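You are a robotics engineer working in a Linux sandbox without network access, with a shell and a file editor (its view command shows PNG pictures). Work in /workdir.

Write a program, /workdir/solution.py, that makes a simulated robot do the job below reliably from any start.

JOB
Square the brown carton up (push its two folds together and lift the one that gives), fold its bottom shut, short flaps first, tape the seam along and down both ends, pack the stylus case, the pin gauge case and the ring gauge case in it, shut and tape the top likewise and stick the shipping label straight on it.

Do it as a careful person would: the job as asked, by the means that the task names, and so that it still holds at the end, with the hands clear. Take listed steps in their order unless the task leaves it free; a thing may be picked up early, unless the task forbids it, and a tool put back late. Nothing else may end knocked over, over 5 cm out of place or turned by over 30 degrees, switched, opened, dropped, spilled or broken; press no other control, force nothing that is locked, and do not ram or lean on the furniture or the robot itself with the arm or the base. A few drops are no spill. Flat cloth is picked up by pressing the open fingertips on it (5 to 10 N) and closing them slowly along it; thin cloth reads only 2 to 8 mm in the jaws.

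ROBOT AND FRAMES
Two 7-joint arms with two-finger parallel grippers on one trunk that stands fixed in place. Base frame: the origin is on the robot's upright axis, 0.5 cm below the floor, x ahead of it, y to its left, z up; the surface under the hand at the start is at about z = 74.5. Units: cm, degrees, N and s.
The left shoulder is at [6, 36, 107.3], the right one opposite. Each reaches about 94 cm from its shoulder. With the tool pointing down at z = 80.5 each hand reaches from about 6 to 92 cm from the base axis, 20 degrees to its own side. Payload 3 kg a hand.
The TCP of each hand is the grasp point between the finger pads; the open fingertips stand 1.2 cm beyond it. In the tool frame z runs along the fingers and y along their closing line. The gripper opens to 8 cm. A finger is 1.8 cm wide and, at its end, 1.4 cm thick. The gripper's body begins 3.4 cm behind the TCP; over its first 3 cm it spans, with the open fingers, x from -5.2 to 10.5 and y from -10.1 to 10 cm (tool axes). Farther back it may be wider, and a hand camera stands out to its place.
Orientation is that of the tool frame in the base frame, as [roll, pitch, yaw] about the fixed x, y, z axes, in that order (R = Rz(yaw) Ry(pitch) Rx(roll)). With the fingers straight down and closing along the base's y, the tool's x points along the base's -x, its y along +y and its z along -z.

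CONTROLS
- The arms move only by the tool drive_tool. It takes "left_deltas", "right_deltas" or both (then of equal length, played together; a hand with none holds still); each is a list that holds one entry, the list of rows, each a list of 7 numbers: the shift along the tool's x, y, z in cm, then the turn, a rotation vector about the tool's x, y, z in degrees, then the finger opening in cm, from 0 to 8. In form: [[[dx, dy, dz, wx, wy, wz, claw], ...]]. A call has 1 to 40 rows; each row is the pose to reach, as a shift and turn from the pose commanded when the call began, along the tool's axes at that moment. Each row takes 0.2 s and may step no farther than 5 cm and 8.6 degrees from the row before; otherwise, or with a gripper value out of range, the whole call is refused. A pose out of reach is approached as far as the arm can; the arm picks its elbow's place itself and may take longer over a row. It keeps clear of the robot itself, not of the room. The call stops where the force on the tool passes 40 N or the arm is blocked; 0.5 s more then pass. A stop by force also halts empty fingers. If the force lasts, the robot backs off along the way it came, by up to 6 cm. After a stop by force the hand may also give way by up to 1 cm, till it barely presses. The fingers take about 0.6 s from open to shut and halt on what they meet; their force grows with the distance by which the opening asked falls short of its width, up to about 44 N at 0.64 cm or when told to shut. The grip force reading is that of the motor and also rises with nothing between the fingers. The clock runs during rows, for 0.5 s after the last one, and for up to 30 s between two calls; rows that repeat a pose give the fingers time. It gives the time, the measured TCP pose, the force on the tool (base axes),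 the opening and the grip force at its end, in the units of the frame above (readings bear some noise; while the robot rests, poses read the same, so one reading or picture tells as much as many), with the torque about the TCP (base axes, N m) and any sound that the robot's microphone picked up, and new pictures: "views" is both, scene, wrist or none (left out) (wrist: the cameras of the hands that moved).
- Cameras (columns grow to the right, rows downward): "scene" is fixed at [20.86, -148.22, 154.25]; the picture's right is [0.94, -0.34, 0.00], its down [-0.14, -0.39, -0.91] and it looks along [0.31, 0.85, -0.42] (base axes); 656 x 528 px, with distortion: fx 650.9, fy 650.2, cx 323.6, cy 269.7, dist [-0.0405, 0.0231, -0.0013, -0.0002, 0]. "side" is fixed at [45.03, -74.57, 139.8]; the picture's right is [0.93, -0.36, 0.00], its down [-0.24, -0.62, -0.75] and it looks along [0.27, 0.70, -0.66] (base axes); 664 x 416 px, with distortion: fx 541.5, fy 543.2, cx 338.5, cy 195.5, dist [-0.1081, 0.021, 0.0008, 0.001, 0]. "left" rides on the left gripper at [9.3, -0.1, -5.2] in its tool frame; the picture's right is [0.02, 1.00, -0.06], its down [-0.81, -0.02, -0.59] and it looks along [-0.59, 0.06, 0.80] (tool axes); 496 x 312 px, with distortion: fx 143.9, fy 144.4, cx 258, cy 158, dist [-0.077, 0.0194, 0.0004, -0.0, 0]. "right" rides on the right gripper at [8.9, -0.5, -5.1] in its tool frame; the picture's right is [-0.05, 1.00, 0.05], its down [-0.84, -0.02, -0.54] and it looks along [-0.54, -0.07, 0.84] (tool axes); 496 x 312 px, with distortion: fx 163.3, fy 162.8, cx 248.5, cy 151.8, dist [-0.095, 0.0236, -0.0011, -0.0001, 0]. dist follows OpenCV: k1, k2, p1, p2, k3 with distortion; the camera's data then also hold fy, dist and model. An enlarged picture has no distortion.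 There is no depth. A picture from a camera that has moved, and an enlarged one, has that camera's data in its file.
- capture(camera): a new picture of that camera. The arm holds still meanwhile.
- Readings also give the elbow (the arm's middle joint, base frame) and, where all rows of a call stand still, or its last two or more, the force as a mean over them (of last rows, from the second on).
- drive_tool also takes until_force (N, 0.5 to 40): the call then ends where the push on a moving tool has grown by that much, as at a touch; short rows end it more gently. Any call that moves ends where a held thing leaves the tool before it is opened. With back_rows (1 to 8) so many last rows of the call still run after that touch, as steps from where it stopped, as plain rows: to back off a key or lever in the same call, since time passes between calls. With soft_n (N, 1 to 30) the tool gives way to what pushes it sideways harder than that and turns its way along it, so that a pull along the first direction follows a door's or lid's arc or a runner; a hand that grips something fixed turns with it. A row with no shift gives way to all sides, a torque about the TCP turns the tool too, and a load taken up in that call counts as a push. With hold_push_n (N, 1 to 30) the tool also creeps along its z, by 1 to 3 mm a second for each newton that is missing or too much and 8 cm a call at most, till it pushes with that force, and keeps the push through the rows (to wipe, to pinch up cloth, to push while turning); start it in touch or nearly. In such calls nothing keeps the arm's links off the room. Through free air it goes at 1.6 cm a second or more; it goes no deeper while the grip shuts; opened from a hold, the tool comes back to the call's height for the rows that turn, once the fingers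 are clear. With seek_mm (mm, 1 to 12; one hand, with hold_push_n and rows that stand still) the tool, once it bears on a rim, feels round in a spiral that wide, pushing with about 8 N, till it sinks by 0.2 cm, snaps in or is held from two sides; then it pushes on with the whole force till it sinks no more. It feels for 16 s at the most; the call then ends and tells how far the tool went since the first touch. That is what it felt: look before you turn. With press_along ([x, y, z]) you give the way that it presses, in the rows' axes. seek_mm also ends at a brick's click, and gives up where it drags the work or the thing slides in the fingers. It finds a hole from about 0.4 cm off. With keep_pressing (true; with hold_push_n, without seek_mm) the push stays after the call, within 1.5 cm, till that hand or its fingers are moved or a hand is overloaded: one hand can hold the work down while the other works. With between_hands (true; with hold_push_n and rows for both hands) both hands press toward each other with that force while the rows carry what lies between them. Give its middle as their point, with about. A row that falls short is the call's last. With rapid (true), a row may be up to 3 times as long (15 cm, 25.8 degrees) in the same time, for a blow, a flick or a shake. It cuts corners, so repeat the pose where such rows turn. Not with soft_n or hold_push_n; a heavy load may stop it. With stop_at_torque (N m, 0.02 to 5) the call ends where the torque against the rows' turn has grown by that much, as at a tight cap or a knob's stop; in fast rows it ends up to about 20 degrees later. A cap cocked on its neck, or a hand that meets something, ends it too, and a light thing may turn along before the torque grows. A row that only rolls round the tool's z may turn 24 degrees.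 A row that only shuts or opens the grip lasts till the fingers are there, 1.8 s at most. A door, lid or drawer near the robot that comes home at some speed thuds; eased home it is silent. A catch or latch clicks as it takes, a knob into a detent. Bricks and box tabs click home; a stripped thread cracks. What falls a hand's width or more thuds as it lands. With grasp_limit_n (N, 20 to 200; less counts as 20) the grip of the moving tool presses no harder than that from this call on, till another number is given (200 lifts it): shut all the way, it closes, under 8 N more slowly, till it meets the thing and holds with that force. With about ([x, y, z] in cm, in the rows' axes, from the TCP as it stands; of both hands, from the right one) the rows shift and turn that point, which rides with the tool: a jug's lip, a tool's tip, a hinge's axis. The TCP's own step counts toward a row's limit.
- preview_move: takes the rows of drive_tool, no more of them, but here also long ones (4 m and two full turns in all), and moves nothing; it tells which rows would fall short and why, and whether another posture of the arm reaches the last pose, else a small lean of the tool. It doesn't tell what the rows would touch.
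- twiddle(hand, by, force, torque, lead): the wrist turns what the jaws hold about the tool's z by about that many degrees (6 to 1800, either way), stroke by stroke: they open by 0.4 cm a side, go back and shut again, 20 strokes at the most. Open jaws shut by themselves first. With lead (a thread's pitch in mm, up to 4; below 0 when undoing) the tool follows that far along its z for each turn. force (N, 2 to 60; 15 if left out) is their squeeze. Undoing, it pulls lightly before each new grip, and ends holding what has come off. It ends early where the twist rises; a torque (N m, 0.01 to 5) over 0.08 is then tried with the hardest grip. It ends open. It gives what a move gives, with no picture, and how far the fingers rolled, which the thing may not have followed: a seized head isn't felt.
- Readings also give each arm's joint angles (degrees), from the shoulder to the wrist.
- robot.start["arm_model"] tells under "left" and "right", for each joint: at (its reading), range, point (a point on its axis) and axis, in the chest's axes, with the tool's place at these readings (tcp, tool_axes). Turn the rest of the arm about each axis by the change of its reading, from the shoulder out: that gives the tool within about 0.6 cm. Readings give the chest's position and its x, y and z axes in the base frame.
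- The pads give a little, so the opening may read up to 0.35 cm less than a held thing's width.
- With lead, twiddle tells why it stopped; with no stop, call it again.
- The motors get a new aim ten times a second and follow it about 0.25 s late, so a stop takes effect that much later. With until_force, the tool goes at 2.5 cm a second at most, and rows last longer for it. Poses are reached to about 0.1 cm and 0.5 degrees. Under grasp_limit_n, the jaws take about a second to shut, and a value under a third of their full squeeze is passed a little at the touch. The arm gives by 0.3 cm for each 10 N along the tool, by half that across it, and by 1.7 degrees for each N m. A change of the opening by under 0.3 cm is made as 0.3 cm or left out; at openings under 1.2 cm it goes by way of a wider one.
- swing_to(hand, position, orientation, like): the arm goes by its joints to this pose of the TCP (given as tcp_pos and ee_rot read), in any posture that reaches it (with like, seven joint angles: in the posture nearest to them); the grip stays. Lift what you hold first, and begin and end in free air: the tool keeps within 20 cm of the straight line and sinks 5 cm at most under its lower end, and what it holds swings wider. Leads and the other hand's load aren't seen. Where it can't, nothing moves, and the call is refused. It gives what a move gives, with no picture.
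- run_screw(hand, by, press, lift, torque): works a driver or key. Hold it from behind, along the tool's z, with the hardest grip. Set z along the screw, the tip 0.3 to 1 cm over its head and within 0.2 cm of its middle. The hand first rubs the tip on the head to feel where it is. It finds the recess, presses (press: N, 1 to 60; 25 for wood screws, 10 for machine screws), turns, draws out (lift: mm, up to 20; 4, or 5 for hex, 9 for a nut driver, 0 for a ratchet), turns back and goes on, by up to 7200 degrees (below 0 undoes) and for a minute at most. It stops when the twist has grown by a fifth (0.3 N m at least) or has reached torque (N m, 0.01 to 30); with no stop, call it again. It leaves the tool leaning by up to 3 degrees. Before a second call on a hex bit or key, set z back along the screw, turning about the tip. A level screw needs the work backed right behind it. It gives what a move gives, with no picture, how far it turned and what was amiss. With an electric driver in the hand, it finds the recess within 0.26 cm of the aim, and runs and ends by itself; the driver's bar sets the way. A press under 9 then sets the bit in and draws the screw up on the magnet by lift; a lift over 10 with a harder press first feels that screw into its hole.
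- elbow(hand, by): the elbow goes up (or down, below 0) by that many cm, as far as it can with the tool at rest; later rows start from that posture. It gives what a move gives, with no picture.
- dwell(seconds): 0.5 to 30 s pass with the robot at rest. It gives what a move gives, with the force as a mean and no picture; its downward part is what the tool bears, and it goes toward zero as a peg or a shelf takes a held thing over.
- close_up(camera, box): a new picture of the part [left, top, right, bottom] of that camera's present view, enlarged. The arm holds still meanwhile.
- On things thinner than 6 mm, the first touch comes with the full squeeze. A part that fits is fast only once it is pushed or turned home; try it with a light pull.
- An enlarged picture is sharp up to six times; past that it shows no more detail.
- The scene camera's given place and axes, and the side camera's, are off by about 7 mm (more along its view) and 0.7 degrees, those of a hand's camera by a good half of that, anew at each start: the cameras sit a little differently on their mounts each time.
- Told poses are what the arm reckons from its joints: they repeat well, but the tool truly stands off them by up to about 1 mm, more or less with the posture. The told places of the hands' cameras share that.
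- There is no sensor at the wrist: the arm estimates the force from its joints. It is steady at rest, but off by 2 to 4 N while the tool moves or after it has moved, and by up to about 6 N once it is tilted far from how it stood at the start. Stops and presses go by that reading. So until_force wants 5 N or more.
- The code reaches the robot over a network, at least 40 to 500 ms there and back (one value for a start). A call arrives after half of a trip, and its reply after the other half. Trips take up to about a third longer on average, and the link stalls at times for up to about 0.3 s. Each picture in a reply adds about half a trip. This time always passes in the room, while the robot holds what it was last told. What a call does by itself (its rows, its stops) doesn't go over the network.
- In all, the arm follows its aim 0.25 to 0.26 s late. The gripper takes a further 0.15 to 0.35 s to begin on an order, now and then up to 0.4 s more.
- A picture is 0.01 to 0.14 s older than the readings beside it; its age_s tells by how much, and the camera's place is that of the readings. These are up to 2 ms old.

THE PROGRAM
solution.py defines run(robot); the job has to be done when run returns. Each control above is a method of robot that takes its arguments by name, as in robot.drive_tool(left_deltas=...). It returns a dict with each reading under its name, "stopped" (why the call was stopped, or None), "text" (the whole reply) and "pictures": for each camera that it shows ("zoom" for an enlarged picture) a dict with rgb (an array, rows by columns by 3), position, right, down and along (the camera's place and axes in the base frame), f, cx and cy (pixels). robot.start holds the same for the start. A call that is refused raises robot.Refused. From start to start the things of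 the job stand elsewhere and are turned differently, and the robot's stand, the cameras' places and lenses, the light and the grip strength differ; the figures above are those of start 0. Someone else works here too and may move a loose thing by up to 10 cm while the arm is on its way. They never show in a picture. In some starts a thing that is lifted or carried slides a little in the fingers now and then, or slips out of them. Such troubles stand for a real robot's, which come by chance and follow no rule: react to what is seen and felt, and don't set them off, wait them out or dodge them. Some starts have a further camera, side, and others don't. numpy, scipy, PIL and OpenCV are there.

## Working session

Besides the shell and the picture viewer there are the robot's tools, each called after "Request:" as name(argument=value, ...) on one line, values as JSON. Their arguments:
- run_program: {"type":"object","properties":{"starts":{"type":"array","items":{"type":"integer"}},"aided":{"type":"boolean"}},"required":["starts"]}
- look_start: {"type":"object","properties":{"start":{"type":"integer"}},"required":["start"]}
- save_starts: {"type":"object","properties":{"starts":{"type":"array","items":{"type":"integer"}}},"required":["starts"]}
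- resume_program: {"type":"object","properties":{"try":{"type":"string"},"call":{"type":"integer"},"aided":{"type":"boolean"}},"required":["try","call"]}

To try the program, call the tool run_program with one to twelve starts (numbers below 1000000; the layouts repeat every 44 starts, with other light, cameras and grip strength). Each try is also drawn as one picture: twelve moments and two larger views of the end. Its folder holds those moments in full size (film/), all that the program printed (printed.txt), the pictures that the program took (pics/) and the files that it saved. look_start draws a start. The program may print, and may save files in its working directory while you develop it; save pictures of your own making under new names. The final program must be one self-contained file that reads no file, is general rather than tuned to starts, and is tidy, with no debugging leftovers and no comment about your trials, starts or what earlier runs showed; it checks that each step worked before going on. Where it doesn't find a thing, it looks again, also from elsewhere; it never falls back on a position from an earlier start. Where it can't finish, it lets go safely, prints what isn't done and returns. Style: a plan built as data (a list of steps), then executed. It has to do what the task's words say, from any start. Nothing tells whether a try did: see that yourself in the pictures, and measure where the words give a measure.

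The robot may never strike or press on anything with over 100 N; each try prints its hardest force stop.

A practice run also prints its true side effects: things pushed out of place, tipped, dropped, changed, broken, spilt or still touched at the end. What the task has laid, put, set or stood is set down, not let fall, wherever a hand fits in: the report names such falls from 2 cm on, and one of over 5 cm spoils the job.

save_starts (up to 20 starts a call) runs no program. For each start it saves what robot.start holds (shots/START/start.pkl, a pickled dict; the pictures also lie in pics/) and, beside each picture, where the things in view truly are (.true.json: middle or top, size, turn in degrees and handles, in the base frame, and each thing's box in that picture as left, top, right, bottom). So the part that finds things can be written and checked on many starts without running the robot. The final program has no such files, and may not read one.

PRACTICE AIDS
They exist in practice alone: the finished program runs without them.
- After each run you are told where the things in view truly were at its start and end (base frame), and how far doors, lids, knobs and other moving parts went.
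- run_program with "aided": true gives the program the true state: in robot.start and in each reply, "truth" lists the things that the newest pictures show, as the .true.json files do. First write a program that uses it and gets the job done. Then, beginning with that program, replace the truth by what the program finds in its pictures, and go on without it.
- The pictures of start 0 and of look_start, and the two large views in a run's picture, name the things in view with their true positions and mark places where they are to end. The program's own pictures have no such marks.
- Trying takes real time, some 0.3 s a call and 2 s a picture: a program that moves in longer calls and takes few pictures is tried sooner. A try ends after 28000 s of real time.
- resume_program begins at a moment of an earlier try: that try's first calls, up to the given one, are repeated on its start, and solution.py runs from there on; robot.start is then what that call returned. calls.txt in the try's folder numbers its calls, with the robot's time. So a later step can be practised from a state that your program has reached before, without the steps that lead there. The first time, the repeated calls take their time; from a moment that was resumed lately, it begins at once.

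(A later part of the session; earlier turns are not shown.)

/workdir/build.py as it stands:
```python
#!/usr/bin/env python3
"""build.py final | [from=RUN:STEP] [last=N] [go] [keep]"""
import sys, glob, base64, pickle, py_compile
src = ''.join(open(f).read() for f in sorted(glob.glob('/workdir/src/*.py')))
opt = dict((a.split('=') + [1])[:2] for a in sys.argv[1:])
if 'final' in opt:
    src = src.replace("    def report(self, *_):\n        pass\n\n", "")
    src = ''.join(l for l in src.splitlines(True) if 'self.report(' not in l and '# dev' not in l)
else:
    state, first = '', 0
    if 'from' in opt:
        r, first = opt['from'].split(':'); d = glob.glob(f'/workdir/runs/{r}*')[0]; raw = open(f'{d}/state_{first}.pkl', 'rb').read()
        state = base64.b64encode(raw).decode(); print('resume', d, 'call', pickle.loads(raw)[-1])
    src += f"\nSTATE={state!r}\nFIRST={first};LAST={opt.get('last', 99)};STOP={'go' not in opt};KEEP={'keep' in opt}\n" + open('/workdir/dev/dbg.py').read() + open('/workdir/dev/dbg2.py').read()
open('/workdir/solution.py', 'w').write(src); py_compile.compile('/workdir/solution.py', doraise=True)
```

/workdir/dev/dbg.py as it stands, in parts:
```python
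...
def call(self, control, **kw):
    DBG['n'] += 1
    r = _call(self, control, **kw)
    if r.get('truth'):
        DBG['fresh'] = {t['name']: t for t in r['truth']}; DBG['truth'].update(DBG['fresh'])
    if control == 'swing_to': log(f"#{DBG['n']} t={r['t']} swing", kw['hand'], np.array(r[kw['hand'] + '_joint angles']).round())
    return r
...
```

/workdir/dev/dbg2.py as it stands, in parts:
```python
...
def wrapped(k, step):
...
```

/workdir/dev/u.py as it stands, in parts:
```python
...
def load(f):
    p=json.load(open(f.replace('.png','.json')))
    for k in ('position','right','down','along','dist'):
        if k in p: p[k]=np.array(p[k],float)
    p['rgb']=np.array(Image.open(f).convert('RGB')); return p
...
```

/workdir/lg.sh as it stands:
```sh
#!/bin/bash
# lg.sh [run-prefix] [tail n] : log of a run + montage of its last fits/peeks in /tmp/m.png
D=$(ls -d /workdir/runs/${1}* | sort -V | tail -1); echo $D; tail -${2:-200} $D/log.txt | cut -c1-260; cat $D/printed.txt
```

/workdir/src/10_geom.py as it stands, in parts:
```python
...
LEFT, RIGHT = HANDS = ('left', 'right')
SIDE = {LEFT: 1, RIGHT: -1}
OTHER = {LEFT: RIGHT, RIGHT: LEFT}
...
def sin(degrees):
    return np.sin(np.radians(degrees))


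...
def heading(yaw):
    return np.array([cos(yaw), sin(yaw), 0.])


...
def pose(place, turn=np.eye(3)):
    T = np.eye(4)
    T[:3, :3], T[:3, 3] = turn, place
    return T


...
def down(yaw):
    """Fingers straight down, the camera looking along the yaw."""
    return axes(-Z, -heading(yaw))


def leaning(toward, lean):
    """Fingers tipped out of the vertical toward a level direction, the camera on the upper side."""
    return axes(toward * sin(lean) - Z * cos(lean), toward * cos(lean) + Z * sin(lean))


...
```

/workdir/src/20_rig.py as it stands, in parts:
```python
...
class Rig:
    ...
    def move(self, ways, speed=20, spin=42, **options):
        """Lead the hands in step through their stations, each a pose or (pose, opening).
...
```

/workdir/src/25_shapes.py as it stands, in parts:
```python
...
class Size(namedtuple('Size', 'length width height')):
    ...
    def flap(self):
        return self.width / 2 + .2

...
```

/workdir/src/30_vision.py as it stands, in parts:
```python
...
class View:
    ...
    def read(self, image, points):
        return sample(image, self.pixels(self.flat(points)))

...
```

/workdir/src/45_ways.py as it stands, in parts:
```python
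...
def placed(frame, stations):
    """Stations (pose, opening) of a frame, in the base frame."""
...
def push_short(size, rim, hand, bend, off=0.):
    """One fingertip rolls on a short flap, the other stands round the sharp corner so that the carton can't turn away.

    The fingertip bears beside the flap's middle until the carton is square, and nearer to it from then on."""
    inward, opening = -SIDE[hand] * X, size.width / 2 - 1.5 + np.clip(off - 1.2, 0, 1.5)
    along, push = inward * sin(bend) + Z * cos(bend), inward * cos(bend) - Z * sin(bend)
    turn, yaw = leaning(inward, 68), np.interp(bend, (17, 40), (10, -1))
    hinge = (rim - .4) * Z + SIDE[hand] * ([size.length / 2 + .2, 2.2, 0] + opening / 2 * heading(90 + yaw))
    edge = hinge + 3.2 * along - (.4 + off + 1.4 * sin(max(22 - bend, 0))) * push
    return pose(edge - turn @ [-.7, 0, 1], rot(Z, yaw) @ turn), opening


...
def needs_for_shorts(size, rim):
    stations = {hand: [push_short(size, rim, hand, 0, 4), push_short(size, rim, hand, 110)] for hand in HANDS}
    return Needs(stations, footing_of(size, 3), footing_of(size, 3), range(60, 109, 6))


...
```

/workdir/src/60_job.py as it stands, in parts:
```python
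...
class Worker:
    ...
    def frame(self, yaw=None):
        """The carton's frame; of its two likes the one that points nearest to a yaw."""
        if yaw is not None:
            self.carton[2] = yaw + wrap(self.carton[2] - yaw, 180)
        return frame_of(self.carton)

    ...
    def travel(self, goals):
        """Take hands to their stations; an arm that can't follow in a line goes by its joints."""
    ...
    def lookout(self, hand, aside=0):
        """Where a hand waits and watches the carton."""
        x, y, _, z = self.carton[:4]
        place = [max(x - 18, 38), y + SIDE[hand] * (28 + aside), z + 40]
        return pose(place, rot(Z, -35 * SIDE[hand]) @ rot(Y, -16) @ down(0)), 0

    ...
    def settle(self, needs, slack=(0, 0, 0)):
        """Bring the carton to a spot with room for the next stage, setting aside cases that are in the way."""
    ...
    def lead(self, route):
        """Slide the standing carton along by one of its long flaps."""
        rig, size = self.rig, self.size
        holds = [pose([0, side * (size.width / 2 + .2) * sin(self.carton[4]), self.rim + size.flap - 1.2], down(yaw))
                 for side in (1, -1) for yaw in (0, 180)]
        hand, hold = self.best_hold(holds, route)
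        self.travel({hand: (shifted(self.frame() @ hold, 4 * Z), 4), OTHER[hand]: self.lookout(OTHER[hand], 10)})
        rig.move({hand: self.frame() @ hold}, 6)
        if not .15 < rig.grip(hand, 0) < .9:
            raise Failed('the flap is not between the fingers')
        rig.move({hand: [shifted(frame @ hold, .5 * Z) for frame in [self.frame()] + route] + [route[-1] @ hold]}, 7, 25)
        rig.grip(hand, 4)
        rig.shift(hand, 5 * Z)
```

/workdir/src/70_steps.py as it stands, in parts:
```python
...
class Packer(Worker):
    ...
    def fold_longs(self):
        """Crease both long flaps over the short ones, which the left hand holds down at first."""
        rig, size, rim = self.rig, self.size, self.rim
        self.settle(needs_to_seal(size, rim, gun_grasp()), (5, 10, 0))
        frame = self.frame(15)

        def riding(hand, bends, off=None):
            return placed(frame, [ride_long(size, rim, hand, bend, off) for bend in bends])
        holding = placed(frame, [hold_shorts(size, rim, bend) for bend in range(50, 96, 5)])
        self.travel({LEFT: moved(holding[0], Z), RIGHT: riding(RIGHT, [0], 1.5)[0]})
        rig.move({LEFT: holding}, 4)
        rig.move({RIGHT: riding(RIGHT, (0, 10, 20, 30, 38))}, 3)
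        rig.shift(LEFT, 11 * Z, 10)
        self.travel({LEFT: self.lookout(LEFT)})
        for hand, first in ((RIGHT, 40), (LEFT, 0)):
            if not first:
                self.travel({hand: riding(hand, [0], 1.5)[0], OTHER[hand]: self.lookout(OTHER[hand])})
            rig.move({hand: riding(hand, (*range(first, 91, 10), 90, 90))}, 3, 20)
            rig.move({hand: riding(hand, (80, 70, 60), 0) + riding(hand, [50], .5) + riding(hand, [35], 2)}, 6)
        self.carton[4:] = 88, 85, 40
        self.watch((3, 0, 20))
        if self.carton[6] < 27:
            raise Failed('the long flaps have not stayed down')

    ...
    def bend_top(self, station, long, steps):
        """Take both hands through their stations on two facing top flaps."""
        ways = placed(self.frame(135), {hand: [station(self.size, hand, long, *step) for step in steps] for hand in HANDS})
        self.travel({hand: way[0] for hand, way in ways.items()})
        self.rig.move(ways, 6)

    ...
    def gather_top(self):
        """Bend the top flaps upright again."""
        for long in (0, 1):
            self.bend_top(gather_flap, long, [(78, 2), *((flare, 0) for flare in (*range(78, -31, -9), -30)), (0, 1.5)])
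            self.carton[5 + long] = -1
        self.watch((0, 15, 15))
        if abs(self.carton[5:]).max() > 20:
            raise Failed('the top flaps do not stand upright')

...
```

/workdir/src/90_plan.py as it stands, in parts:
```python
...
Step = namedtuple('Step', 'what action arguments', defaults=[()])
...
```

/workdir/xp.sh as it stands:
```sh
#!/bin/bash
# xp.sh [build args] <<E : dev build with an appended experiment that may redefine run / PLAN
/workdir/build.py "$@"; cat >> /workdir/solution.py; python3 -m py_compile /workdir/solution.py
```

Request:
resume_program(try="081_start2", call=228, aided=true)

```text
start 2: the program ran to its end; ended at 581 s after 6 calls; force stops 1, the hardest at 48 N; side effects: parcel back top is still touched; parcel front top is still touched; picture: runs/083_start2/film.png
truly, at the start (base frame, cm): brown carton middle [64.6, -13.0, 75.0], turned -87.0 degrees; stylus case middle [64.8, 15.0, 76.2], turned -15.0 degrees; brown carton inside top [60.2, -13.2, 82.4], turned -87.0 degrees; pin gauge case middle [62.2, 3.1, 76.4], turned -134.0 degrees; ring gauge case middle [76.2, 5.6, 76.5], turned -95.0 degrees; shipping label middle [86.7, 12.5, 82.4], turned -100.0 degrees; brown carton back bottom flap middle [56.6, -27.9, 75.9], turned to 0.0 degrees (shut 90.0, open 0.0); brown carton right bottom flap middle [57.2, -30.5, 75.3], turned to -0.0 degrees (shut 90.0, open 0.0); brown carton back wall middle [65.3, -27.4, 75.9], turned to 178.0 degrees (shut 90.0, open 0.0); brown carton right wall middle [65.5, -30.1, 75.3], turned to 2.0 degrees (shut 90.0, open 0.0); brown carton front bottom flap middle [55.9, -13.5, 75.0], turned to 0.0 degrees (shut 90.0, open 0.0); brown carton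 left bottom flap middle [56.1, -10.8, 75.7], turned to 0.0 degrees (shut 90.0, open 0.0); brown carton back top flap middle [74.0, -27.0, 75.9], turned to 0.0 degrees (shut 90.0, open 0.0); brown carton right top flap middle [73.8, -29.6, 75.3], turned to -0.0 degrees (shut 90.0, open 0.0); brown carton left wall middle [64.5, -10.4, 75.7], turned to 2.0 degrees (shut 90.0, open 0.0); brown carton front top flap middle [73.3, -12.6, 75.0], turned to 0.0 degrees (shut 90.0, open 0.0)
truly, at the end (base frame, cm): brown carton middle [57.7, -5.2, 80.1], turned -30.0 degrees; stylus case middle [49.4, -8.9, 76.9], turned -121.0 degrees; brown carton inside top [54.0, -11.5, 75.6], turned -30.0 degrees; pin gauge case middle [56.0, 31.8, 76.4], turned -167.0 degrees; ring gauge case middle [76.2, 5.6, 76.5], turned -95.0 degrees; shipping label middle [86.7, 12.5, 82.4], turned -100.0 degrees; brown carton back top flap middle [50.4, -17.9, 88.8], turned to 2.6 degrees (shut 90.0, open 0.0); brown carton front top flap middle [57.6, -5.3, 88.8], turned to 2.6 degrees (shut 90.0, open 0.0); brown carton back wall middle [50.3, -18.0, 80.1], turned to 90.5 degrees (shut 90.0, open 0.0); brown carton right top flap middle [62.5, -16.5, 88.4], turned to 3.3 degrees (shut 90.0, open 0.0); brown carton left top flap middle [45.7, -6.7, 88.4], turned to 5.9 degrees (shut 90.0, open 0.0); brown carton back bottom flap middle [52.2, -14.8, 75.0], turned to 90.1 degrees (shut 90.0, open 0.0); brown carton right wall middle [62.7, -16.6, 80.1], turned to 89.5 degrees (shut 90.0, open 0.0); brown carton left wall middle [45.3, -6.6, 80.1], turned to 89.5 degrees (shut 90.0, open 0.0); brown carton front bottom flap middle [55.8, -8.3, 75.0], turned to 90.1 degrees (shut 90.0, open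 0.0); brown carton right bottom flap middle [59.5, -14.8, 75.4], turned to 89.8 degrees (shut 90.0, open 0.0)
truly, parts that move: brown carton back bottom flap turns from 90 (shut) to 0 (open) degrees: 0 at the start, 0 to 90.2 on the way, 90.1 at the end; brown carton right bottom flap turns from 90 (shut) to 0 (open) degrees: -0 at the start, -0 to 89.8 on the way, 89.8 at the end; brown carton back wall turns from 90 (shut) to 0 (open) degrees: 178 at the start, 90.5 to 178 on the way, 90.5 at the end; brown carton right wall turns from 90 (shut) to 0 (open) degrees: 2 at the start, 2 to 89.5 on the way, 89.5 at the end; brown carton front bottom flap turns from 90 (shut) to 0 (open) degrees: 0 at the start, 0 to 90.2 on the way, 90.1 at the end; brown carton left bottom flap turns from 90 (shut) to 0 (open) degrees: 0 at the start, 0 to 89.8 on the way, 89.8 at the end; brown carton back top flap turns from 90 (shut) to 0 (open) degrees: 0 at the start, -70.8 to 2.6 on the way, 2.6 at the end; brown carton right top flap turns from 90 (shut) to 0 (open) degrees: -0 at the start, -70.3 to 3.4 on the way, 3.3 at the end
```

```bash
cd /workdir && ./lg.sh 0 70
```

```text
/workdir/runs/083_start2
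== 13 raise the top flaps (call 228)
#229 t=565.4 l:[36.8 -2.4 84.7] e=0.33 F=[-1 -1 0] g=5.0 r:[ 70.9 -22.2 84.6] e=0.10 F=[0 2 0] g=5.0 bt=-71 lt=-69 rt=-70 @53.7,-12.1,75.6,-30 
#230 t=571.0 l:[42.8 -5.9 91.4] e=0.25 F=[-0 -0 0] g=5.0 r:[ 64.9 -18.7 91.3] e=0.08 F=[ 0 1 -1] g=5.0 bt=-71 ft=-69 lt=6 rt=3 @53.7,-12,75.6,-31 
#231 t=575.9 l:[62.6 2.2 85.2] e=0.47 F=[-0 -0 -1] g=5.0 r:[ 45.1 -27 85.1] e=0.06 F=[-0 1 -1] g=5.0 bt=-71 ft=-69 lt=6 rt=3 
#232 t=580.6 l:[58.7 -4.4 91.6] e=1.09 F=[2 3 1] g=5.0 r:[ 49.9 -19.2 90.8] e=2.42 F=[-2 -3 -1] g=5.0 bt=3 ft=3 lt=6 rt=3 @54,-11.5,75.6,-30 stopped in row 20 (left hand): the force on the tool passed its limit at 48 N (the readings are from after the stop); t
!! Failed('stopped in row 20 (left hand): the force on the tool passed its limit at 48 N (the readings are from after the stop); the commanded pose is now the measured one') ['gather_top:1656', 'bend_top:1624', 'move:206', 'drive:1745']
```

```bash
cd /workdir && python3 - <<'E'
s=open('src/70_steps.py').read()
s=s.replace('''        """Bend the top flaps upright again."""
        for long in (0, 1):
            self.bend_top(gather_flap, long, [(78, 2), *((flare, 0) for flare in (*range(78, -31, -9), -30)), (0, 1.5)])
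''','''        """Bend the top flaps upright again, the long ones first, since upright short ones would block them."""
        for long in (1, 0):
            self.bend_top(gather_flap, long, [(78, 2), *((flare, 0) for flare in (*range(78, -19, -8), -18)), (5, 1.5)])
''')
open('src/70_steps.py','w').write(s)
E
./build.py from=081:13
```

```text
resume /workdir/runs/081_start2 call 228
```

Request:
resume_program(try="081_start2", call=228, aided=true)

```text
start 2: the program ran to its end; ended at 651 s after 30 calls; force stops 0; side effects: parcel back top is still touched; picture: runs/084_start2/film.png
truly, at the start (base frame, cm): brown carton middle [64.6, -13.0, 75.0], turned -87.0 degrees; stylus case middle [64.8, 15.0, 76.2], turned -15.0 degrees; brown carton inside top [60.2, -13.2, 82.4], turned -87.0 degrees; pin gauge case middle [62.2, 3.1, 76.4], turned -134.0 degrees; ring gauge case middle [76.2, 5.6, 76.5], turned -95.0 degrees; shipping label middle [86.7, 12.5, 82.4], turned -100.0 degrees; brown carton back bottom flap middle [56.6, -27.9, 75.9], turned to 0.0 degrees (shut 90.0, open 0.0); brown carton right bottom flap middle [57.2, -30.5, 75.3], turned to -0.0 degrees (shut 90.0, open 0.0); brown carton back wall middle [65.3, -27.4, 75.9], turned to 178.0 degrees (shut 90.0, open 0.0); brown carton right wall middle [65.5, -30.1, 75.3], turned to 2.0 degrees (shut 90.0, open 0.0); brown carton front bottom flap middle [55.9, -13.5, 75.0], turned to 0.0 degrees (shut 90.0, open 0.0); brown carton left bottom flap middle [56.1, -10.8, 75.7], turned to 0.0 degrees (shut 90.0, open 0.0); brown carton back top flap middle [74.0, -27.0, 75.9], turned to 0.0 degrees (shut 90.0, open 0.0); brown carton right top flap middle [73.8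, -29.6, 75.3], turned to -0.0 degrees (shut 90.0, open 0.0); brown carton left wall middle [64.5, -10.4, 75.7], turned to 2.0 degrees (shut 90.0, open 0.0); brown carton front top flap middle [73.3, -12.6, 75.0], turned to 0.0 degrees (shut 90.0, open 0.0)
truly, at the end (base frame, cm): brown carton middle [65.7, -9.0, 80.1], turned -76.0 degrees; stylus case middle [58.3, -5.5, 76.9], turned -167.0 degrees; brown carton inside top [58.6, -10.8, 75.6], turned -76.0 degrees; pin gauge case middle [56.0, 31.8, 76.4], turned -167.0 degrees; ring gauge case middle [76.2, 5.6, 76.5], turned -95.0 degrees; shipping label middle [86.7, 12.5, 82.4], turned -100.0 degrees; brown carton back top flap middle [48.7, -13.5, 87.5], turned to -48.9 degrees (shut 90.0, open 0.0); brown carton back wall middle [51.4, -12.8, 80.1], turned to 90.5 degrees (shut 90.0, open 0.0); brown carton left top flap middle [56.7, -3.5, 87.5], turned to 41.0 degrees (shut 90.0, open 0.0); brown carton right top flap middle [60.5, -18.3, 87.5], turned to 40.4 degrees (shut 90.0, open 0.0); brown carton back bottom flap middle [55.0, -11.9, 75.0], turned to 90.1 degrees (shut 90.0, open 0.0); brown carton left wall middle [56.0, -1.2, 80.1], turned to 89.5 degrees (shut 90.0, open 0.0); brown carton right wall middle [61.1, -20.6, 80.1], turned to 89.5 degrees (shut 90.0, open 0.0); brown carton front top flap middle [66.6, -8.7, 88.7], turned to -14.0 degrees (shut 90.0, open 0.0); brown carton right bottom flap middle [60.1, -17.0, 75.4], turned to 89.7 degrees (shut 90.0, open 0.0); brown carton left bottom flap middle [57.0, -4.7, 75.4], turned to 89.7 degrees (shut 90.0, open 0.0)
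truly, parts that move: brown carton back bottom flap turns from 90 (shut) to 0 (open) degrees: 0 at the start, 0 to 90.2 on the way, 90.1 at the end; brown carton right bottom flap turns from 90 (shut) to 0 (open) degrees: -0 at the start, -0 to 89.8 on the way, 89.7 at the end; brown carton back wall turns from 90 (shut) to 0 (open) degrees: 178 at the start, 90.5 to 178 on the way, 90.5 at the end; brown carton right wall turns from 90 (shut) to 0 (open) degrees: 2 at the start, 2 to 89.5 on the way, 89.5 at the end; brown carton front bottom flap turns from 90 (shut) to 0 (open) degrees: 0 at the start, 0 to 90.2 on the way, 90.1 at the end; brown carton left bottom flap turns from 90 (shut) to 0 (open) degrees: 0 at the start, 0 to 89.8 on the way, 89.7 at the end; brown carton back top flap turns from 90 (shut) to 0 (open) degrees: 0 at the start, -70.8 to 0.2 on the way, -48.9 at the end; brown carton right top flap turns from 90 (shut) to 0 (open) degrees: -0 at the start, -70.3 to 61.6 on the way, 40.4 at the end
```

```bash
cd /workdir && ./lg.sh 0 90 | cut -c1-200
```

```text
/workdir/runs/084_start2
== 13 raise the top flaps (call 228)
#229 t=565.8 l:[ 56.2 -0.6 103 ] e=0.25 F=[-1 1 -0] g=5.0 r:[ 43.3 -28.7 97.9] e=0.06 F=[-0 2 1] g=5.0 bt=-71 ft=-69 lt=-69 rt=-70 @53.7,-12.1,75.6,-30 
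#230 t=568.4 l:[62.5 2.3 85.1] e=0.37 F=[-1 0 0] g=5.0 r:[ 45.1 -26.9 85.1] e=0.09 F=[-0 1 1] g=5.0 bt=-71 ft=-69 rt=-70 
#231 t=573.3 l:[59.3 -3 91.9] e=0.07 F=[ 0 0 -0] g=5.0 r:[ 48.4 -21.4 91.8] e=0.06 F=[-0 1 -0] g=5.0 bt=-8 ft=-12 lt=-69 rt=-70 
#232 t=577.7 l:[36.7 -2.1 84.6] e=0.08 F=[-1 1 -0] g=5.0 r:[ 70.9 -22.2 84.6] e=0.12 F=[1 2 2] g=5.0 bt=-8 ft=-12 lt=-69 rt=-70 
#233 t=582.5 l:[42.4 -5.4 91.4] e=0.03 F=[-1 0 -1] g=5.0 r:[ 65.3 -18.9 91.4] e=0.05 F=[0 0 0] g=5.0 bt=-8 ft=-12 lt=-9 rt=-8 @53.8,-12.3,75.6,-31 
#234 t=587.0 l:[ 37.9 15.8 114.8] e=0.09 F=[-0 0 0] g=0.0 r:[ 38 -40.1 114.8] e=0.07 F=[0 3 1] g=0.0 bt=-8 ft=-12 lt=-9 rt=-8 
   carton 0.83 53.84 -12.43 149.32 74.86 90.00 -8.04 -9.01 bt=-8 ft=-12 lt=-9 rt=-8
== 14 fold the short top flaps (call 236)
   spot 1.90 54.00 -12.00 90.00 
#237 t=592.9 r:[ 50.1 -18.8 95.1] e=0.05 F=[-0 2 -0] g=4.0 l:[ 37.9 25.7 114.8] e=0.15 F=[-1 0 -0] g=0.0 bt=-8 ft=-12 lt=-9 rt=-8 
#238 t=594.5 r:[ 50.1 -18.8 91.1] e=0.02 F=[-1 1 2] g=4.0 bt=-8 ft=-12 lt=-9 rt=-8 
#239 t=596.7 r:[ 50.1 -18.8 91.1] e=0.04 F=[-1 0 2] g=0.3 ft=-12 lt=-9 rt=-8 
#240 t=604.2 r:[ 46.6 -11.9 91.1] e=0.07 F=[-1 0 0] g=0.3 ft=-12 lt=-10 rt=-8 
#241 t=606.0 r:[ 46.6 -12 91.1] e=0.06 F=[-1 -0 0] g=4.0 bt=-8 ft=-12 lt=-10 rt=-8 
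#242 t=607.2 r:[ 46.6 -12 96.1] e=0.03 F=[-1 2 0] g=4.0 bt=-8 ft=-12 lt=-10 rt=-8 
#243 t=610.8 l:[ 37.9 16.1 114.8] e=0.14 F=[-1 2 -1] g=0.0 r:[ 38 -40 114.8] e=0.05 F=[0 2 0] g=0.0 bt=-8 lt=-10 rt=-8 
#244 t=617.3 swing right [ -8. -52.  -4. 154.   9.  67. -48.]
   carton 0.83 54.04 -11.83 89.65 74.86 89.77 -8.04 -9.01 | true [54.0, -11.8, 75.6] -90.0 bt=-8 lt=-10 rt=-8 @54,-11.8,75.6,-90
   spot 0.06 54.04 -11.83 89.65 
#247 t=624.4 l:[48.5 3.7 88.7] e=0.09 F=[-2 1 0] g=7.1 r:[ 59.6 -27.3 88.8] e=0.04 F=[ 3 3 -1] g=7.1 bt=-8 ft=-12 lt=-10 rt=-8 
#248 t=627.1 l:[49.1 -0.7 88.8] e=0.08 F=[-3 2 1] g=5.7 r:[ 59 -23.1 88.8] e=0.14 F=[ 4 -1 1] g=5.7 bt=-4 ft=-9 @53.9,-11.8,75.6,-87 
#249 t=634.3 l:[49.1 -3.5 87.8] e=0.04 F=[-3 2 2] g=5.6 r:[ 59 -20.2 87.7] e=0.05 F=[0 2 0] g=5.7 bt=-24 ft=-14 lt=56 rt=62 @54.1,-12,75.6,-76 
#250 t=635.9 l:[49.1 0.6 90.7] e=0.09 F=[-2 0 1] g=5.6 r:[ 58.9 -24.1 90.7] e=0.13 F=[ 1 2 -1] g=5.6 bt=-24 ft=-14 lt=41 rt=40 
#251 t=641.2 l:[ 38 16.2 114.8] e=0.08 F=[-1 0 -1] g=0.0 r:[ 38 -39.8 114.9] e=0.07 F=[ 0 1 -0] g=0.0 bt=-24 ft=-14 lt=41 rt=40 
   carton 0.51 54.09 -12.09 103.85 74.86 89.73 60.00 -9.01 bt=-24 ft=-14 lt=41 rt=40
== 15 fold the long top flaps (call 253)
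   spot 3.56 62.00 -2.00 168.00 
#254 t=646.3 l:[ 47 -13.8 95.1] e=0.07 F=[0 1 0] g=4.0 r:[ 38 -50.1 114.9] e=0.03 F=[-0 2 0] g=0.0 bt=-24 ft=-14 lt=41 rt=40 
#255 t=647.8 l:[ 46.9 -13.9 91.2] e=0.13 F=[-2 -0 2] g=4.0 bt=-48 ft=-14 lt=41 rt=40 @56.4,-11.4,75.6,-76 
#256 t=649.8 l:[ 47 -13.9 91.2] e=0.08 F=[-1 -1 2] g=0.0 bt=-49 ft=-14 lt=41 rt=40 @58.6,-10.8,75.6,-76 
!! Failed('the flap is not between the fingers') ['fold_longs:1518', 'settle:1349', 'lead:1381']
```

```bash
cd /workdir && python3 - <<'E'
def sub(f,a,b):
    s=open(f).read(); assert s.count(a)==1,(f,a,s.count(a)); open(f,'w').write(s.replace(a,b))
sub('src/70_steps.py','''        for long in (1, 0):
            self.bend_top(gather_flap, long, [(78, 2), *((flare, 0) for flare in (*range(78, -19, -8), -18)), (5, 1.5)])
''','''        for long, past in ((1, -21), (0, -24)):
            self.bend_top(gather_flap, long, [(78, 2), *((flare, 0) for flare in (*np.linspace(78, past, 12), past)), (5, 1.5)])
''')
sub('src/45_ways.py','''    The fingertip bears beside the flap's middle until the carton is square, and nearer to it from then on."""''','''    The fingertip bears beside the flap's middle until the carton is square, and nearer to it from then on.
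    At the top of the carton, which is square already, both fingertips bear on the flap."""''')
sub('src/45_ways.py','''    turn, yaw = leaning(inward, 68), np.interp(bend, (17, 40), (10, -1))
    hinge = (rim - .4) * Z + SIDE[hand] * ([size.length / 2 + .2, 2.2, 0] + opening / 2 * heading(90 + yaw))
''','''    turn = leaning(inward, 68)
    aside, yaw = (2.2, np.interp(bend, (17, 40), (10, -1))) if rim > size.height + 1 else (-opening / 2, 0)
    hinge = (rim - .4) * Z + SIDE[hand] * ([size.length / 2 + .2, aside, 0] + opening / 2 * heading(90 + yaw))
''')
sub('src/60_job.py','''        holds = [pose([0, side * (size.width / 2 + .2) * sin(self.carton[4]), self.rim + size.flap - 1.2], down(yaw))
                 for side in (1, -1) for yaw in (0, 180)]
''','''        aside = (size.width / 2 + .2) * sin(self.carton[4]) - (size.flap - 1.2) * sin(self.carton[6])
        holds = [pose([0, side * aside, self.rim + size.flap - 1.2], down(yaw)) for side in (1, -1) for yaw in (0, 180)]
''')
sub('src/70_steps.py','''        frame = self.frame(15)

        def riding''','''        frame, upright = self.frame(15), min(self.carton[6], 0)

        def riding''')
sub('src/70_steps.py','RIGHT: riding(RIGHT, [0], 1.5)[0]})','RIGHT: riding(RIGHT, [upright], 1.5)[0]})')
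sub('src/70_steps.py','riding(RIGHT, (0, 10, 20, 30, 38))','riding(RIGHT, np.linspace(upright, 38, 5))')
sub('src/70_steps.py','''        for hand, first in ((RIGHT, 40), (LEFT, 0)):
            if not first:
                self.travel({hand: riding(hand, [0], 1.5)[0], OTHER[hand]: self.lookout(OTHER[hand])})
            rig.move({hand: riding(hand, (*range(first, 91, 10), 90, 90))}, 3, 20)
''','''        for hand, first in ((RIGHT, 40), (LEFT, upright)):
            if hand == LEFT:
                self.travel({LEFT: riding(LEFT, [first], 1.5)[0], RIGHT: self.lookout(RIGHT)})
            rig.move({hand: riding(hand, (*np.arange(first, 88, 10), 90, 90, 90))}, 3, 20)
''')
E
cat > /workdir/dev/sub.py <<'E'
def sub(f,a,b):
    import glob
    f=glob.glob(f'/workdir/src/{f}*')[0] if isinstance(f,int) else f
    s=open(f).read(); assert s.count(a)==1,(f,a,s.count(a)); open(f,'w').write(s.replace(a,b))
E
./build.py from=081:13
```

```text
resume /workdir/runs/081_start2 call 228
```

Request:
resume_program(try="081_start2", call=228, aided=true)

```text
start 2: the program ran to its end; ended at 674 s after 38 calls; force stops 1, the hardest at 47 N; side effects: parcel left top is still touched; picture: runs/085_start2/film.png
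truly, at the start (base frame, cm): brown carton middle [64.6, -13.0, 75.0], turned -87.0 degrees; stylus case middle [64.8, 15.0, 76.2], turned -15.0 degrees; brown carton inside top [60.2, -13.2, 82.4], turned -87.0 degrees; pin gauge case middle [62.2, 3.1, 76.4], turned -134.0 degrees; ring gauge case middle [76.2, 5.6, 76.5], turned -95.0 degrees; shipping label middle [86.7, 12.5, 82.4], turned -100.0 degrees; brown carton back bottom flap middle [56.6, -27.9, 75.9], turned to 0.0 degrees (shut 90.0, open 0.0); brown carton right bottom flap middle [57.2, -30.5, 75.3], turned to -0.0 degrees (shut 90.0, open 0.0); brown carton back wall middle [65.3, -27.4, 75.9], turned to 178.0 degrees (shut 90.0, open 0.0); brown carton right wall middle [65.5, -30.1, 75.3], turned to 2.0 degrees (shut 90.0, open 0.0); brown carton front bottom flap middle [55.9, -13.5, 75.0], turned to 0.0 degrees (shut 90.0, open 0.0); brown carton left bottom flap middle [56.1, -10.8, 75.7], turned to 0.0 degrees (shut 90.0, open 0.0); brown carton back top flap middle [74.0, -27.0, 75.9], turned to 0.0 degrees (shut 90.0, open 0.0); brown carton right top flap middle [73.8, -29.6, 75.3], turned to -0.0 degrees (shut 90.0, open 0.0); brown carton left wall middle [64.5, -10.4, 75.7], turned to 2.0 degrees (shut 90.0, open 0.0); brown carton front top flap middle [73.3, -12.6, 75.0], turned to 0.0 degrees (shut 90.0, open 0.0)
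truly, at the end (base frame, cm): brown carton middle [57.6, -27.1, 80.1], turned -156.0 degrees; stylus case middle [59.2, -17.5, 76.9], turned 113.0 degrees; brown carton inside top [54.7, -20.3, 75.6], turned -156.0 degrees; pin gauge case middle [56.0, 31.8, 76.4], turned -167.0 degrees; ring gauge case middle [76.2, 5.6, 76.5], turned -95.0 degrees; shipping label middle [86.7, 12.5, 82.4], turned -100.0 degrees; brown carton back top flap middle [51.4, -13.2, 88.8], turned to -6.8 degrees (shut 90.0, open 0.0); brown carton front top flap middle [57.8, -27.4, 88.8], turned to -5.4 degrees (shut 90.0, open 0.0); brown carton right top flap middle [47.6, -23.4, 87.6], turned to 39.0 degrees (shut 90.0, open 0.0); brown carton left top flap middle [61.3, -17.4, 87.2], turned to 46.9 degrees (shut 90.0, open 0.0); brown carton back wall middle [51.6, -13.6, 80.1], turned to 90.5 degrees (shut 90.0, open 0.0); brown carton right wall middle [45.4, -24.4, 80.1], turned to 89.5 degrees (shut 90.0, open 0.0); brown carton left wall middle [63.8, -16.3, 80.1], turned to 89.5 degrees (shut 90.0, open 0.0); brown carton back bottom flap middle [53.1, -17.0, 75.0], turned to 90.0 degrees (shut 90.0, open 0.0); brown carton right bottom flap middle [48.8, -22.9, 75.4], turned to 89.7 degrees (shut 90.0, open 0.0); brown carton left bottom flap middle [60.4, -17.8, 75.4], turned to 89.7 degrees (shut 90.0, open 0.0)
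truly, parts that move: brown carton back bottom flap turns from 90 (shut) to 0 (open) degrees: 0 at the start, 0 to 90.2 on the way, 90 at the end; brown carton right bottom flap turns from 90 (shut) to 0 (open) degrees: -0 at the start, -0 to 89.8 on the way, 89.7 at the end; brown carton back wall turns from 90 (shut) to 0 (open) degrees: 178 at the start, 90.5 to 178 on the way, 90.5 at the end; brown carton right wall turns from 90 (shut) to 0 (open) degrees: 2 at the start, 2 to 89.5 on the way, 89.5 at the end; brown carton front bottom flap turns from 90 (shut) to 0 (open) degrees: 0 at the start, 0 to 90.2 on the way, 90 at the end; brown carton left bottom flap turns from 90 (shut) to 0 (open) degrees: 0 at the start, 0 to 89.8 on the way, 89.7 at the end; brown carton back top flap turns from 90 (shut) to 0 (open) degrees: 0 at the start, -70.8 to 0 on the way, -6.8 at the end; brown carton right top flap turns from 90 (shut) to 0 (open) degrees: -0 at the start, -70.3 to 57.1 on the way, 39 at the end
```

```bash
cd /workdir && ./lg.sh 0 100 | cut -c1-200 | tail -n +17
```

```text
#242 t=608.8 r:[ 62.2 -12 96.1] e=0.07 F=[-1 0 -1] g=4.0 bt=-7 ft=-5 rt=-4 
#243 t=612.3 l:[ 37.9 16 114.8] e=0.11 F=[-1 -1 -1] g=0.0 r:[ 38 -40 114.7] e=0.14 F=[0 2 1] g=0.0 bt=-7 rt=-4 
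#244 t=618.5 swing right [ -8. -52.  -4. 154.   8.  67. -48.]
   carton 0.80 54.70 -11.88 89.70 74.86 90.02 -1.85 -7.31 | true [54.7, -11.8, 75.6] -90.0 bt=-7 rt=-4
   spot 0.06 54.70 -11.88 89.70 
#247 t=625.4 l:[54.8 4.2 88.7] e=0.04 F=[-2 1 2] g=7.1 r:[ 54.6 -27.9 88.8] e=0.11 F=[ 1 1 -0] g=7.1 bt=-7 ft=-5 rt=-4 
#248 t=628.2 l:[54.8 -0.3 88.8] e=0.05 F=[-1 2 1] g=5.6 r:[ 54.7 -23.4 88.8] e=0.11 F=[ 2 0 -0] g=5.6 bt=-7 ft=-5 lt=3 rt=2 
#249 t=636.0 l:[54.8 -3.6 87.8] e=0.05 F=[-2 1 2] g=5.6 r:[ 54.6 -20 87.9] e=0.17 F=[2 2 1] g=5.6 bt=-7 ft=-5 lt=60 rt=57 @54.6,-11.7,75.6,-91 
#250 t=637.5 l:[54.8 0.4 90.7] e=0.02 F=[-2 2 -1] g=5.6 r:[ 54.6 -24.1 90.9] e=0.14 F=[ 3 3 -1] g=5.6 bt=-7 ft=-5 lt=41 rt=40 
#251 t=642.9 l:[ 37.9 16.2 114.8] e=0.11 F=[-1 -0 0] g=0.0 r:[ 38 -39.9 114.9] e=0.03 F=[-0 1 -0] g=0.0 bt=-7 lt=41 rt=40 
   carton 0.73 54.62 -11.73 88.29 74.86 89.47 60.00 -7.31 | true [54.6, -11.7, 75.6] -91.0 bt=-7 lt=41 rt=40
== 15 fold the long top flaps (call 253)
   spot 3.46 54.00 -20.00 24.00 
#254 t=648.0 r:[ 62.8 -11.9 95.3] e=0.18 F=[-0 1 0] g=4.0 l:[ 37.9 26.3 114.8] e=0.14 F=[-1 0 -0] g=0.0 bt=-7 ft=-5 lt=41 rt=40 
#255 t=649.5 r:[ 62.8 -11.9 91.2] e=0.15 F=[-0 -0 0] g=4.0 bt=-7 ft=-5 lt=41 rt=40 
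#256 t=651.5 r:[ 62.8 -11.9 91.3] e=0.18 F=[ 1 1 -0] g=0.3 bt=-7 lt=41 rt=40 @55.4,-11.6,75.6,-92 
#257 t=659.1 r:[ 57.4 -27.4 91.3] e=0.20 F=[-2 1 1] g=0.3 bt=-7 lt=41 rt=40 @54.4,-20.5,75.7,-156 
#258 t=660.8 r:[ 57.4 -27.4 91.2] e=0.12 F=[-1 1 1] g=4.0 bt=-7 ft=-5 lt=41 rt=40 
#259 t=662.0 r:[ 57.4 -27.4 96.2] e=0.12 F=[-1 2 -0] g=4.0 bt=-7 ft=-5 lt=41 rt=40 
#260 t=665.6 l:[ 37.9 8 114.8] e=0.10 F=[ 0 -1 0] g=0.0 r:[ 37.9 -48 114.8] e=0.12 F=[-0 2 -0] g=0.0 bt=-7 ft=-5 lt=41 rt=40 
   carton 0.86 54.27 -20.62 23.86 74.86 90.14 60.00 -7.31 | true [54.4, -20.5, 75.6] -156.0 bt=-7 ft=-5 lt=41 rt=40
   spot 0.80 54.27 -20.62 23.86 
#263 t=671.5 l:[ 53.2 -17.9 91.5] e=0.20 F=[-3 1 5] g=8.0 r:[ 57.8 -28.4 94.7] e=0.12 F=[2 2 2] g=8.0 bt=-7 ft=-5 lt=40 rt=41 
#264 t=673.4 l:[ 53.2 -18 90.9] e=5.52 F=[-1 -1 2] g=7.1 bt=-7 ft=-5 lt=47 rt=39 @54.7,-20.3,75.6,-156 stopped in row 6 (left hand): the force on the tool passed its limit at 47 N (the readings are fr
!! Failed('stopped in row 6 (left hand): the force on the tool passed its limit at 47 N (the readings are from after the stop); the commanded pose is now the measured one') ['fold_longs:1527', 'move:2
```

```bash
cd /workdir && python3 - <<'E'
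import glob,json
out=[]
for i in range(40):
    f=glob.glob(f'shots/{i}/pics/*.true.json')
    t={}
    for g in f:
        d=json.load(open(g)); d=d if isinstance(d,list) else d.get('things',d)
        for x in d: t[x['name']]=x
    s=t['brown carton inside']['size']; out.append((s[0]+1.2,s[1]+1.2))
print(' '.join(f'{i}:{a:.1f}/{b:.1f}' for i,(a,b) in enumerate(out)))
print(sorted(round(a/2+.2-(b/2+.2)*.866,1) for a,b in out))
E
./xp.sh from=085:14 <<'E'
def x(self):
    size, rim = self.size, self.rim
    self.settle(needs_for_shorts(size, rim), (10, 0, 0))
    frame = self.frame(90)
    def both(*steps):
        return placed(frame, {hand: [push_short(size, rim, hand, *step) for step in steps] for hand in HANDS})
    self.travel({hand: way[0] for hand, way in both((0, 4.5)).items()})
    self.rig.move(both((0, 1.2), (0, 0), *((b,0) for b in range(8,40,9))), 2.5)
    for wait, top in ((0,116),(0,116),(6,116),(0,125)):
        self.rig.move(both(*((bend, 0) for bend in (*range(44, 111, 9), top, top))), 2.5)
        if wait: self.rig.call('dwell', seconds=wait)
        self.rig.move(both(*((bend, 0) for bend in (100, 85, 70, 55, 40, 30))), 2.5)
PLAN=[wrapped(14, Step('x', x))]
E
```

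```text
0:20.6/13.4 1:19.4/13.1 2:19.7/14.4 3:19.3/14.2 4:20.0/14.1 5:18.7/14.5 6:17.9/12.8 7:18.8/15.3 8:17.2/15.3 9:21.0/15.0 10:17.5/14.2 11:18.2/14.1 12:20.7/14.0 13:17.5/15.0 14:17.2/15.4 15:18.7/12.7 16:19.3/15.0 17:19.5/15.0 18:19.8/14.8 19:17.8/14.7 20:19.5/15.4 21:19.7/14.3 22:18.1/12.7 23:20.6/13.3 24:18.6/15.0 25:18.8/13.8 26:17.7/14.8 27:17.8/14.2 28:18.8/13.8 29:18.0/14.1 30:20.7/14.0 31:17.4/12.9 32:18.9/15.0 33:18.1/15.5 34:18.4/14.9 35:18.5/15.4 36:17.5/12.7 37:19.7/14.9 38:18.7/14.4 39:20.8/14.2
[2.0, 2.0, 2.3, 2.4, 2.5, 2.6, 2.6, 2.6, 2.8, 2.8, 2.8, 2.8, 2.9, 3.0, 3.0, 3.1, 3.1, 3.1, 3.1, 3.2, 3.3, 3.3, 3.4, 3.4, 3.5, 3.5, 3.5, 3.5, 3.6, 3.6, 3.7, 3.9, 3.9, 4.0, 4.1, 4.3, 4.3, 4.3, 4.5, 4.6]
resume /workdir/runs/085_start2 call 236
```

Request:
resume_program(try="085_start2", call=236, aided=true)

```text
start 2: the program ran to its end; ended at 667 s after 21 calls; force stops 0; side effects: none; picture: runs/086_start2/film.png
truly, at the start (base frame, cm): brown carton middle [64.6, -13.0, 75.0], turned -87.0 degrees; stylus case middle [64.8, 15.0, 76.2], turned -15.0 degrees; brown carton inside top [60.2, -13.2, 82.4], turned -87.0 degrees; pin gauge case middle [62.2, 3.1, 76.4], turned -134.0 degrees; ring gauge case middle [76.2, 5.6, 76.5], turned -95.0 degrees; shipping label middle [86.7, 12.5, 82.4], turned -100.0 degrees; brown carton back bottom flap middle [56.6, -27.9, 75.9], turned to 0.0 degrees (shut 90.0, open 0.0); brown carton right bottom flap middle [57.2, -30.5, 75.3], turned to -0.0 degrees (shut 90.0, open 0.0); brown carton back wall middle [65.3, -27.4, 75.9], turned to 178.0 degrees (shut 90.0, open 0.0); brown carton right wall middle [65.5, -30.1, 75.3], turned to 2.0 degrees (shut 90.0, open 0.0); brown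 carton front bottom flap middle [55.9, -13.5, 75.0], turned to 0.0 degrees (shut 90.0, open 0.0); brown carton left bottom flap middle [56.1, -10.8, 75.7], turned to 0.0 degrees (shut 90.0, open 0.0); brown carton back top flap middle [74.0, -27.0, 75.9], turned to 0.0 degrees (shut 90.0, open 0.0); brown carton right top flap middle [73.8, -29.6, 75.3], turned to -0.0 degrees (shut 90.0, open 0.0); brown carton left wall middle [64.5, -10.4, 75.7], turned to 2.0 degrees (shut 90.0, open 0.0); brown carton front top flap middle [73.3, -12.6, 75.0], turned to 0.0 degrees (shut 90.0, open 0.0)
truly, at the end (base frame, cm): brown carton middle [62.1, -11.9, 80.1], turned -90.0 degrees; stylus case middle [54.6, -6.6, 76.9], turned 179.0 degrees; brown carton inside top [54.7, -11.8, 75.6], turned -90.0 degrees; pin gauge case middle [56.0, 31.8, 76.4], turned -167.0 degrees; ring gauge case middle [76.2, 5.6, 76.5], turned -95.0 degrees; shipping label middle [86.7, 12.5, 82.4], turned -100.0 degrees; brown carton left top flap middle [54.8, -4.8, 86.9], turned to 54.3 degrees (shut 90.0, open 0.0); brown carton right top flap middle [54.6, -18.9, 86.9], turned to 54.3 degrees (shut 90.0, open 0.0); brown carton right wall middle [54.6, -21.9, 80.1], turned to 89.5 degrees (shut 90.0, open 0.0); brown carton left wall middle [54.8, -1.8, 80.1], turned to 89.5 degrees (shut 90.0, open 0.0); brown carton front top flap middle [62.5, -11.9, 88.8], turned to -5.4 degrees (shut 90.0, open 0.0); brown carton back top flap middle [46.9, -11.9, 88.8], turned to -6.6 degrees (shut 90.0, open 0.0); brown carton right bottom flap middle [54.6, -18.2, 75.4], turned to 89.7 degrees (shut 90.0, open 0.0); brown carton left bottom flap middle [54.8, -5.5, 75.4], turned to 89.7 degrees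 (shut 90.0, open 0.0); brown carton back wall middle [47.3, -11.9, 80.1], turned to 90.5 degrees (shut 90.0, open 0.0); brown carton back bottom flap middle [51.0, -11.9, 75.0], turned to 90.0 degrees (shut 90.0, open 0.0)
truly, parts that move: brown carton back bottom flap turns from 90 (shut) to 0 (open) degrees: 0 at the start, 0 to 90.2 on the way, 90 at the end; brown carton right bottom flap turns from 90 (shut) to 0 (open) degrees: -0 at the start, -0 to 89.8 on the way, 89.7 at the end; brown carton back wall turns from 90 (shut) to 0 (open) degrees: 178 at the start, 90.5 to 178 on the way, 90.5 at the end; brown carton right wall turns from 90 (shut) to 0 (open) degrees: 2 at the start, 2 to 89.5 on the way, 89.5 at the end; brown carton front bottom flap turns from 90 (shut) to 0 (open) degrees: 0 at the start, 0 to 90.2 on the way, 90 at the end; brown carton left bottom flap turns from 90 (shut) to 0 (open) degrees: 0 at the start, 0 to 89.8 on the way, 89.7 at the end; brown carton back top flap turns from 90 (shut) to 0 (open) degrees: 0 at the start, -70.8 to 0 on the way, -6.6 at the end; brown carton right top flap turns from 90 (shut) to 0 (open) degrees: -0 at the start, -70.3 to 110.5 on the way, 54.3 at the end
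```

```bash
cd /workdir && ./lg.sh 0 10 | cut -c1-200
```

```text
/workdir/runs/086_start2
#248 t=629.2 l:[54.8 -2.6 88.4] e=0.15 F=[-1 4 1] g=5.6 r:[ 54.7 -21.2 88.3] e=0.19 F=[ 3 -1 2] g=5.6 bt=-7 ft=-5 lt=37 rt=36 
#249 t=633.8 l:[54.7 -4.5 85 ] e=0.48 F=[-1 -1 10] g=5.6 r:[ 54.7 -19.3 84.9] e=0.45 F=[ 1 4 15] g=5.6 bt=-7 ft=-5 lt=109 rt=110 
#250 t=637.0 l:[54.8 -2.6 88.5] e=0.03 F=[-2 0 1] g=5.6 r:[ 54.7 -21.4 88.5] e=0.11 F=[ 2 2 -1] g=5.6 bt=-7 ft=-5 lt=44 rt=44 
#251 t=641.5 l:[54.7 -4.5 85 ] e=0.47 F=[-3 -1 11] g=5.7 r:[ 54.7 -19.4 85 ] e=0.48 F=[ 0 5 16] g=5.7 bt=-7 ft=-5 lt=109 rt=110 
#252 t=644.7 l:[54.8 -2.5 88.5] e=0.11 F=[-1 1 1] g=5.6 r:[ 54.7 -21.4 88.5] e=0.11 F=[ 1 3 -1] g=5.6 bt=-7 ft=-5 lt=49 rt=49 
#253 t=649.3 l:[54.7 -4.5 85 ] e=0.48 F=[-3 -0 11] g=5.7 r:[ 54.7 -19.4 85 ] e=0.47 F=[ 1 6 16] g=5.7 bt=-7 ft=-5 lt=109 rt=110 
#255 t=659.2 l:[54.8 -2.5 88.5] e=0.08 F=[-2 2 -0] g=5.6 r:[ 54.7 -21.4 88.4] e=0.12 F=[ 0 2 -0] g=5.6 bt=-7 ft=-5 lt=54 rt=54 
#256 t=664.0 l:[54.7 -4.5 84.9] e=0.94 F=[-0 -5 24] g=5.7 r:[ 54.7 -19.4 85 ] e=0.95 F=[-3 10 33] g=5.6 bt=-7 ft=-5 lt=110 rt=110 
#257 t=667.3 l:[54.8 -2.5 88.6] e=0.02 F=[-1 0 -0] g=5.6 r:[ 54.7 -21.4 88.4] e=0.17 F=[ 1 1 -1] g=5.6 bt=-7 ft=-5 lt=54 rt=54 
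== end (call 257)
```

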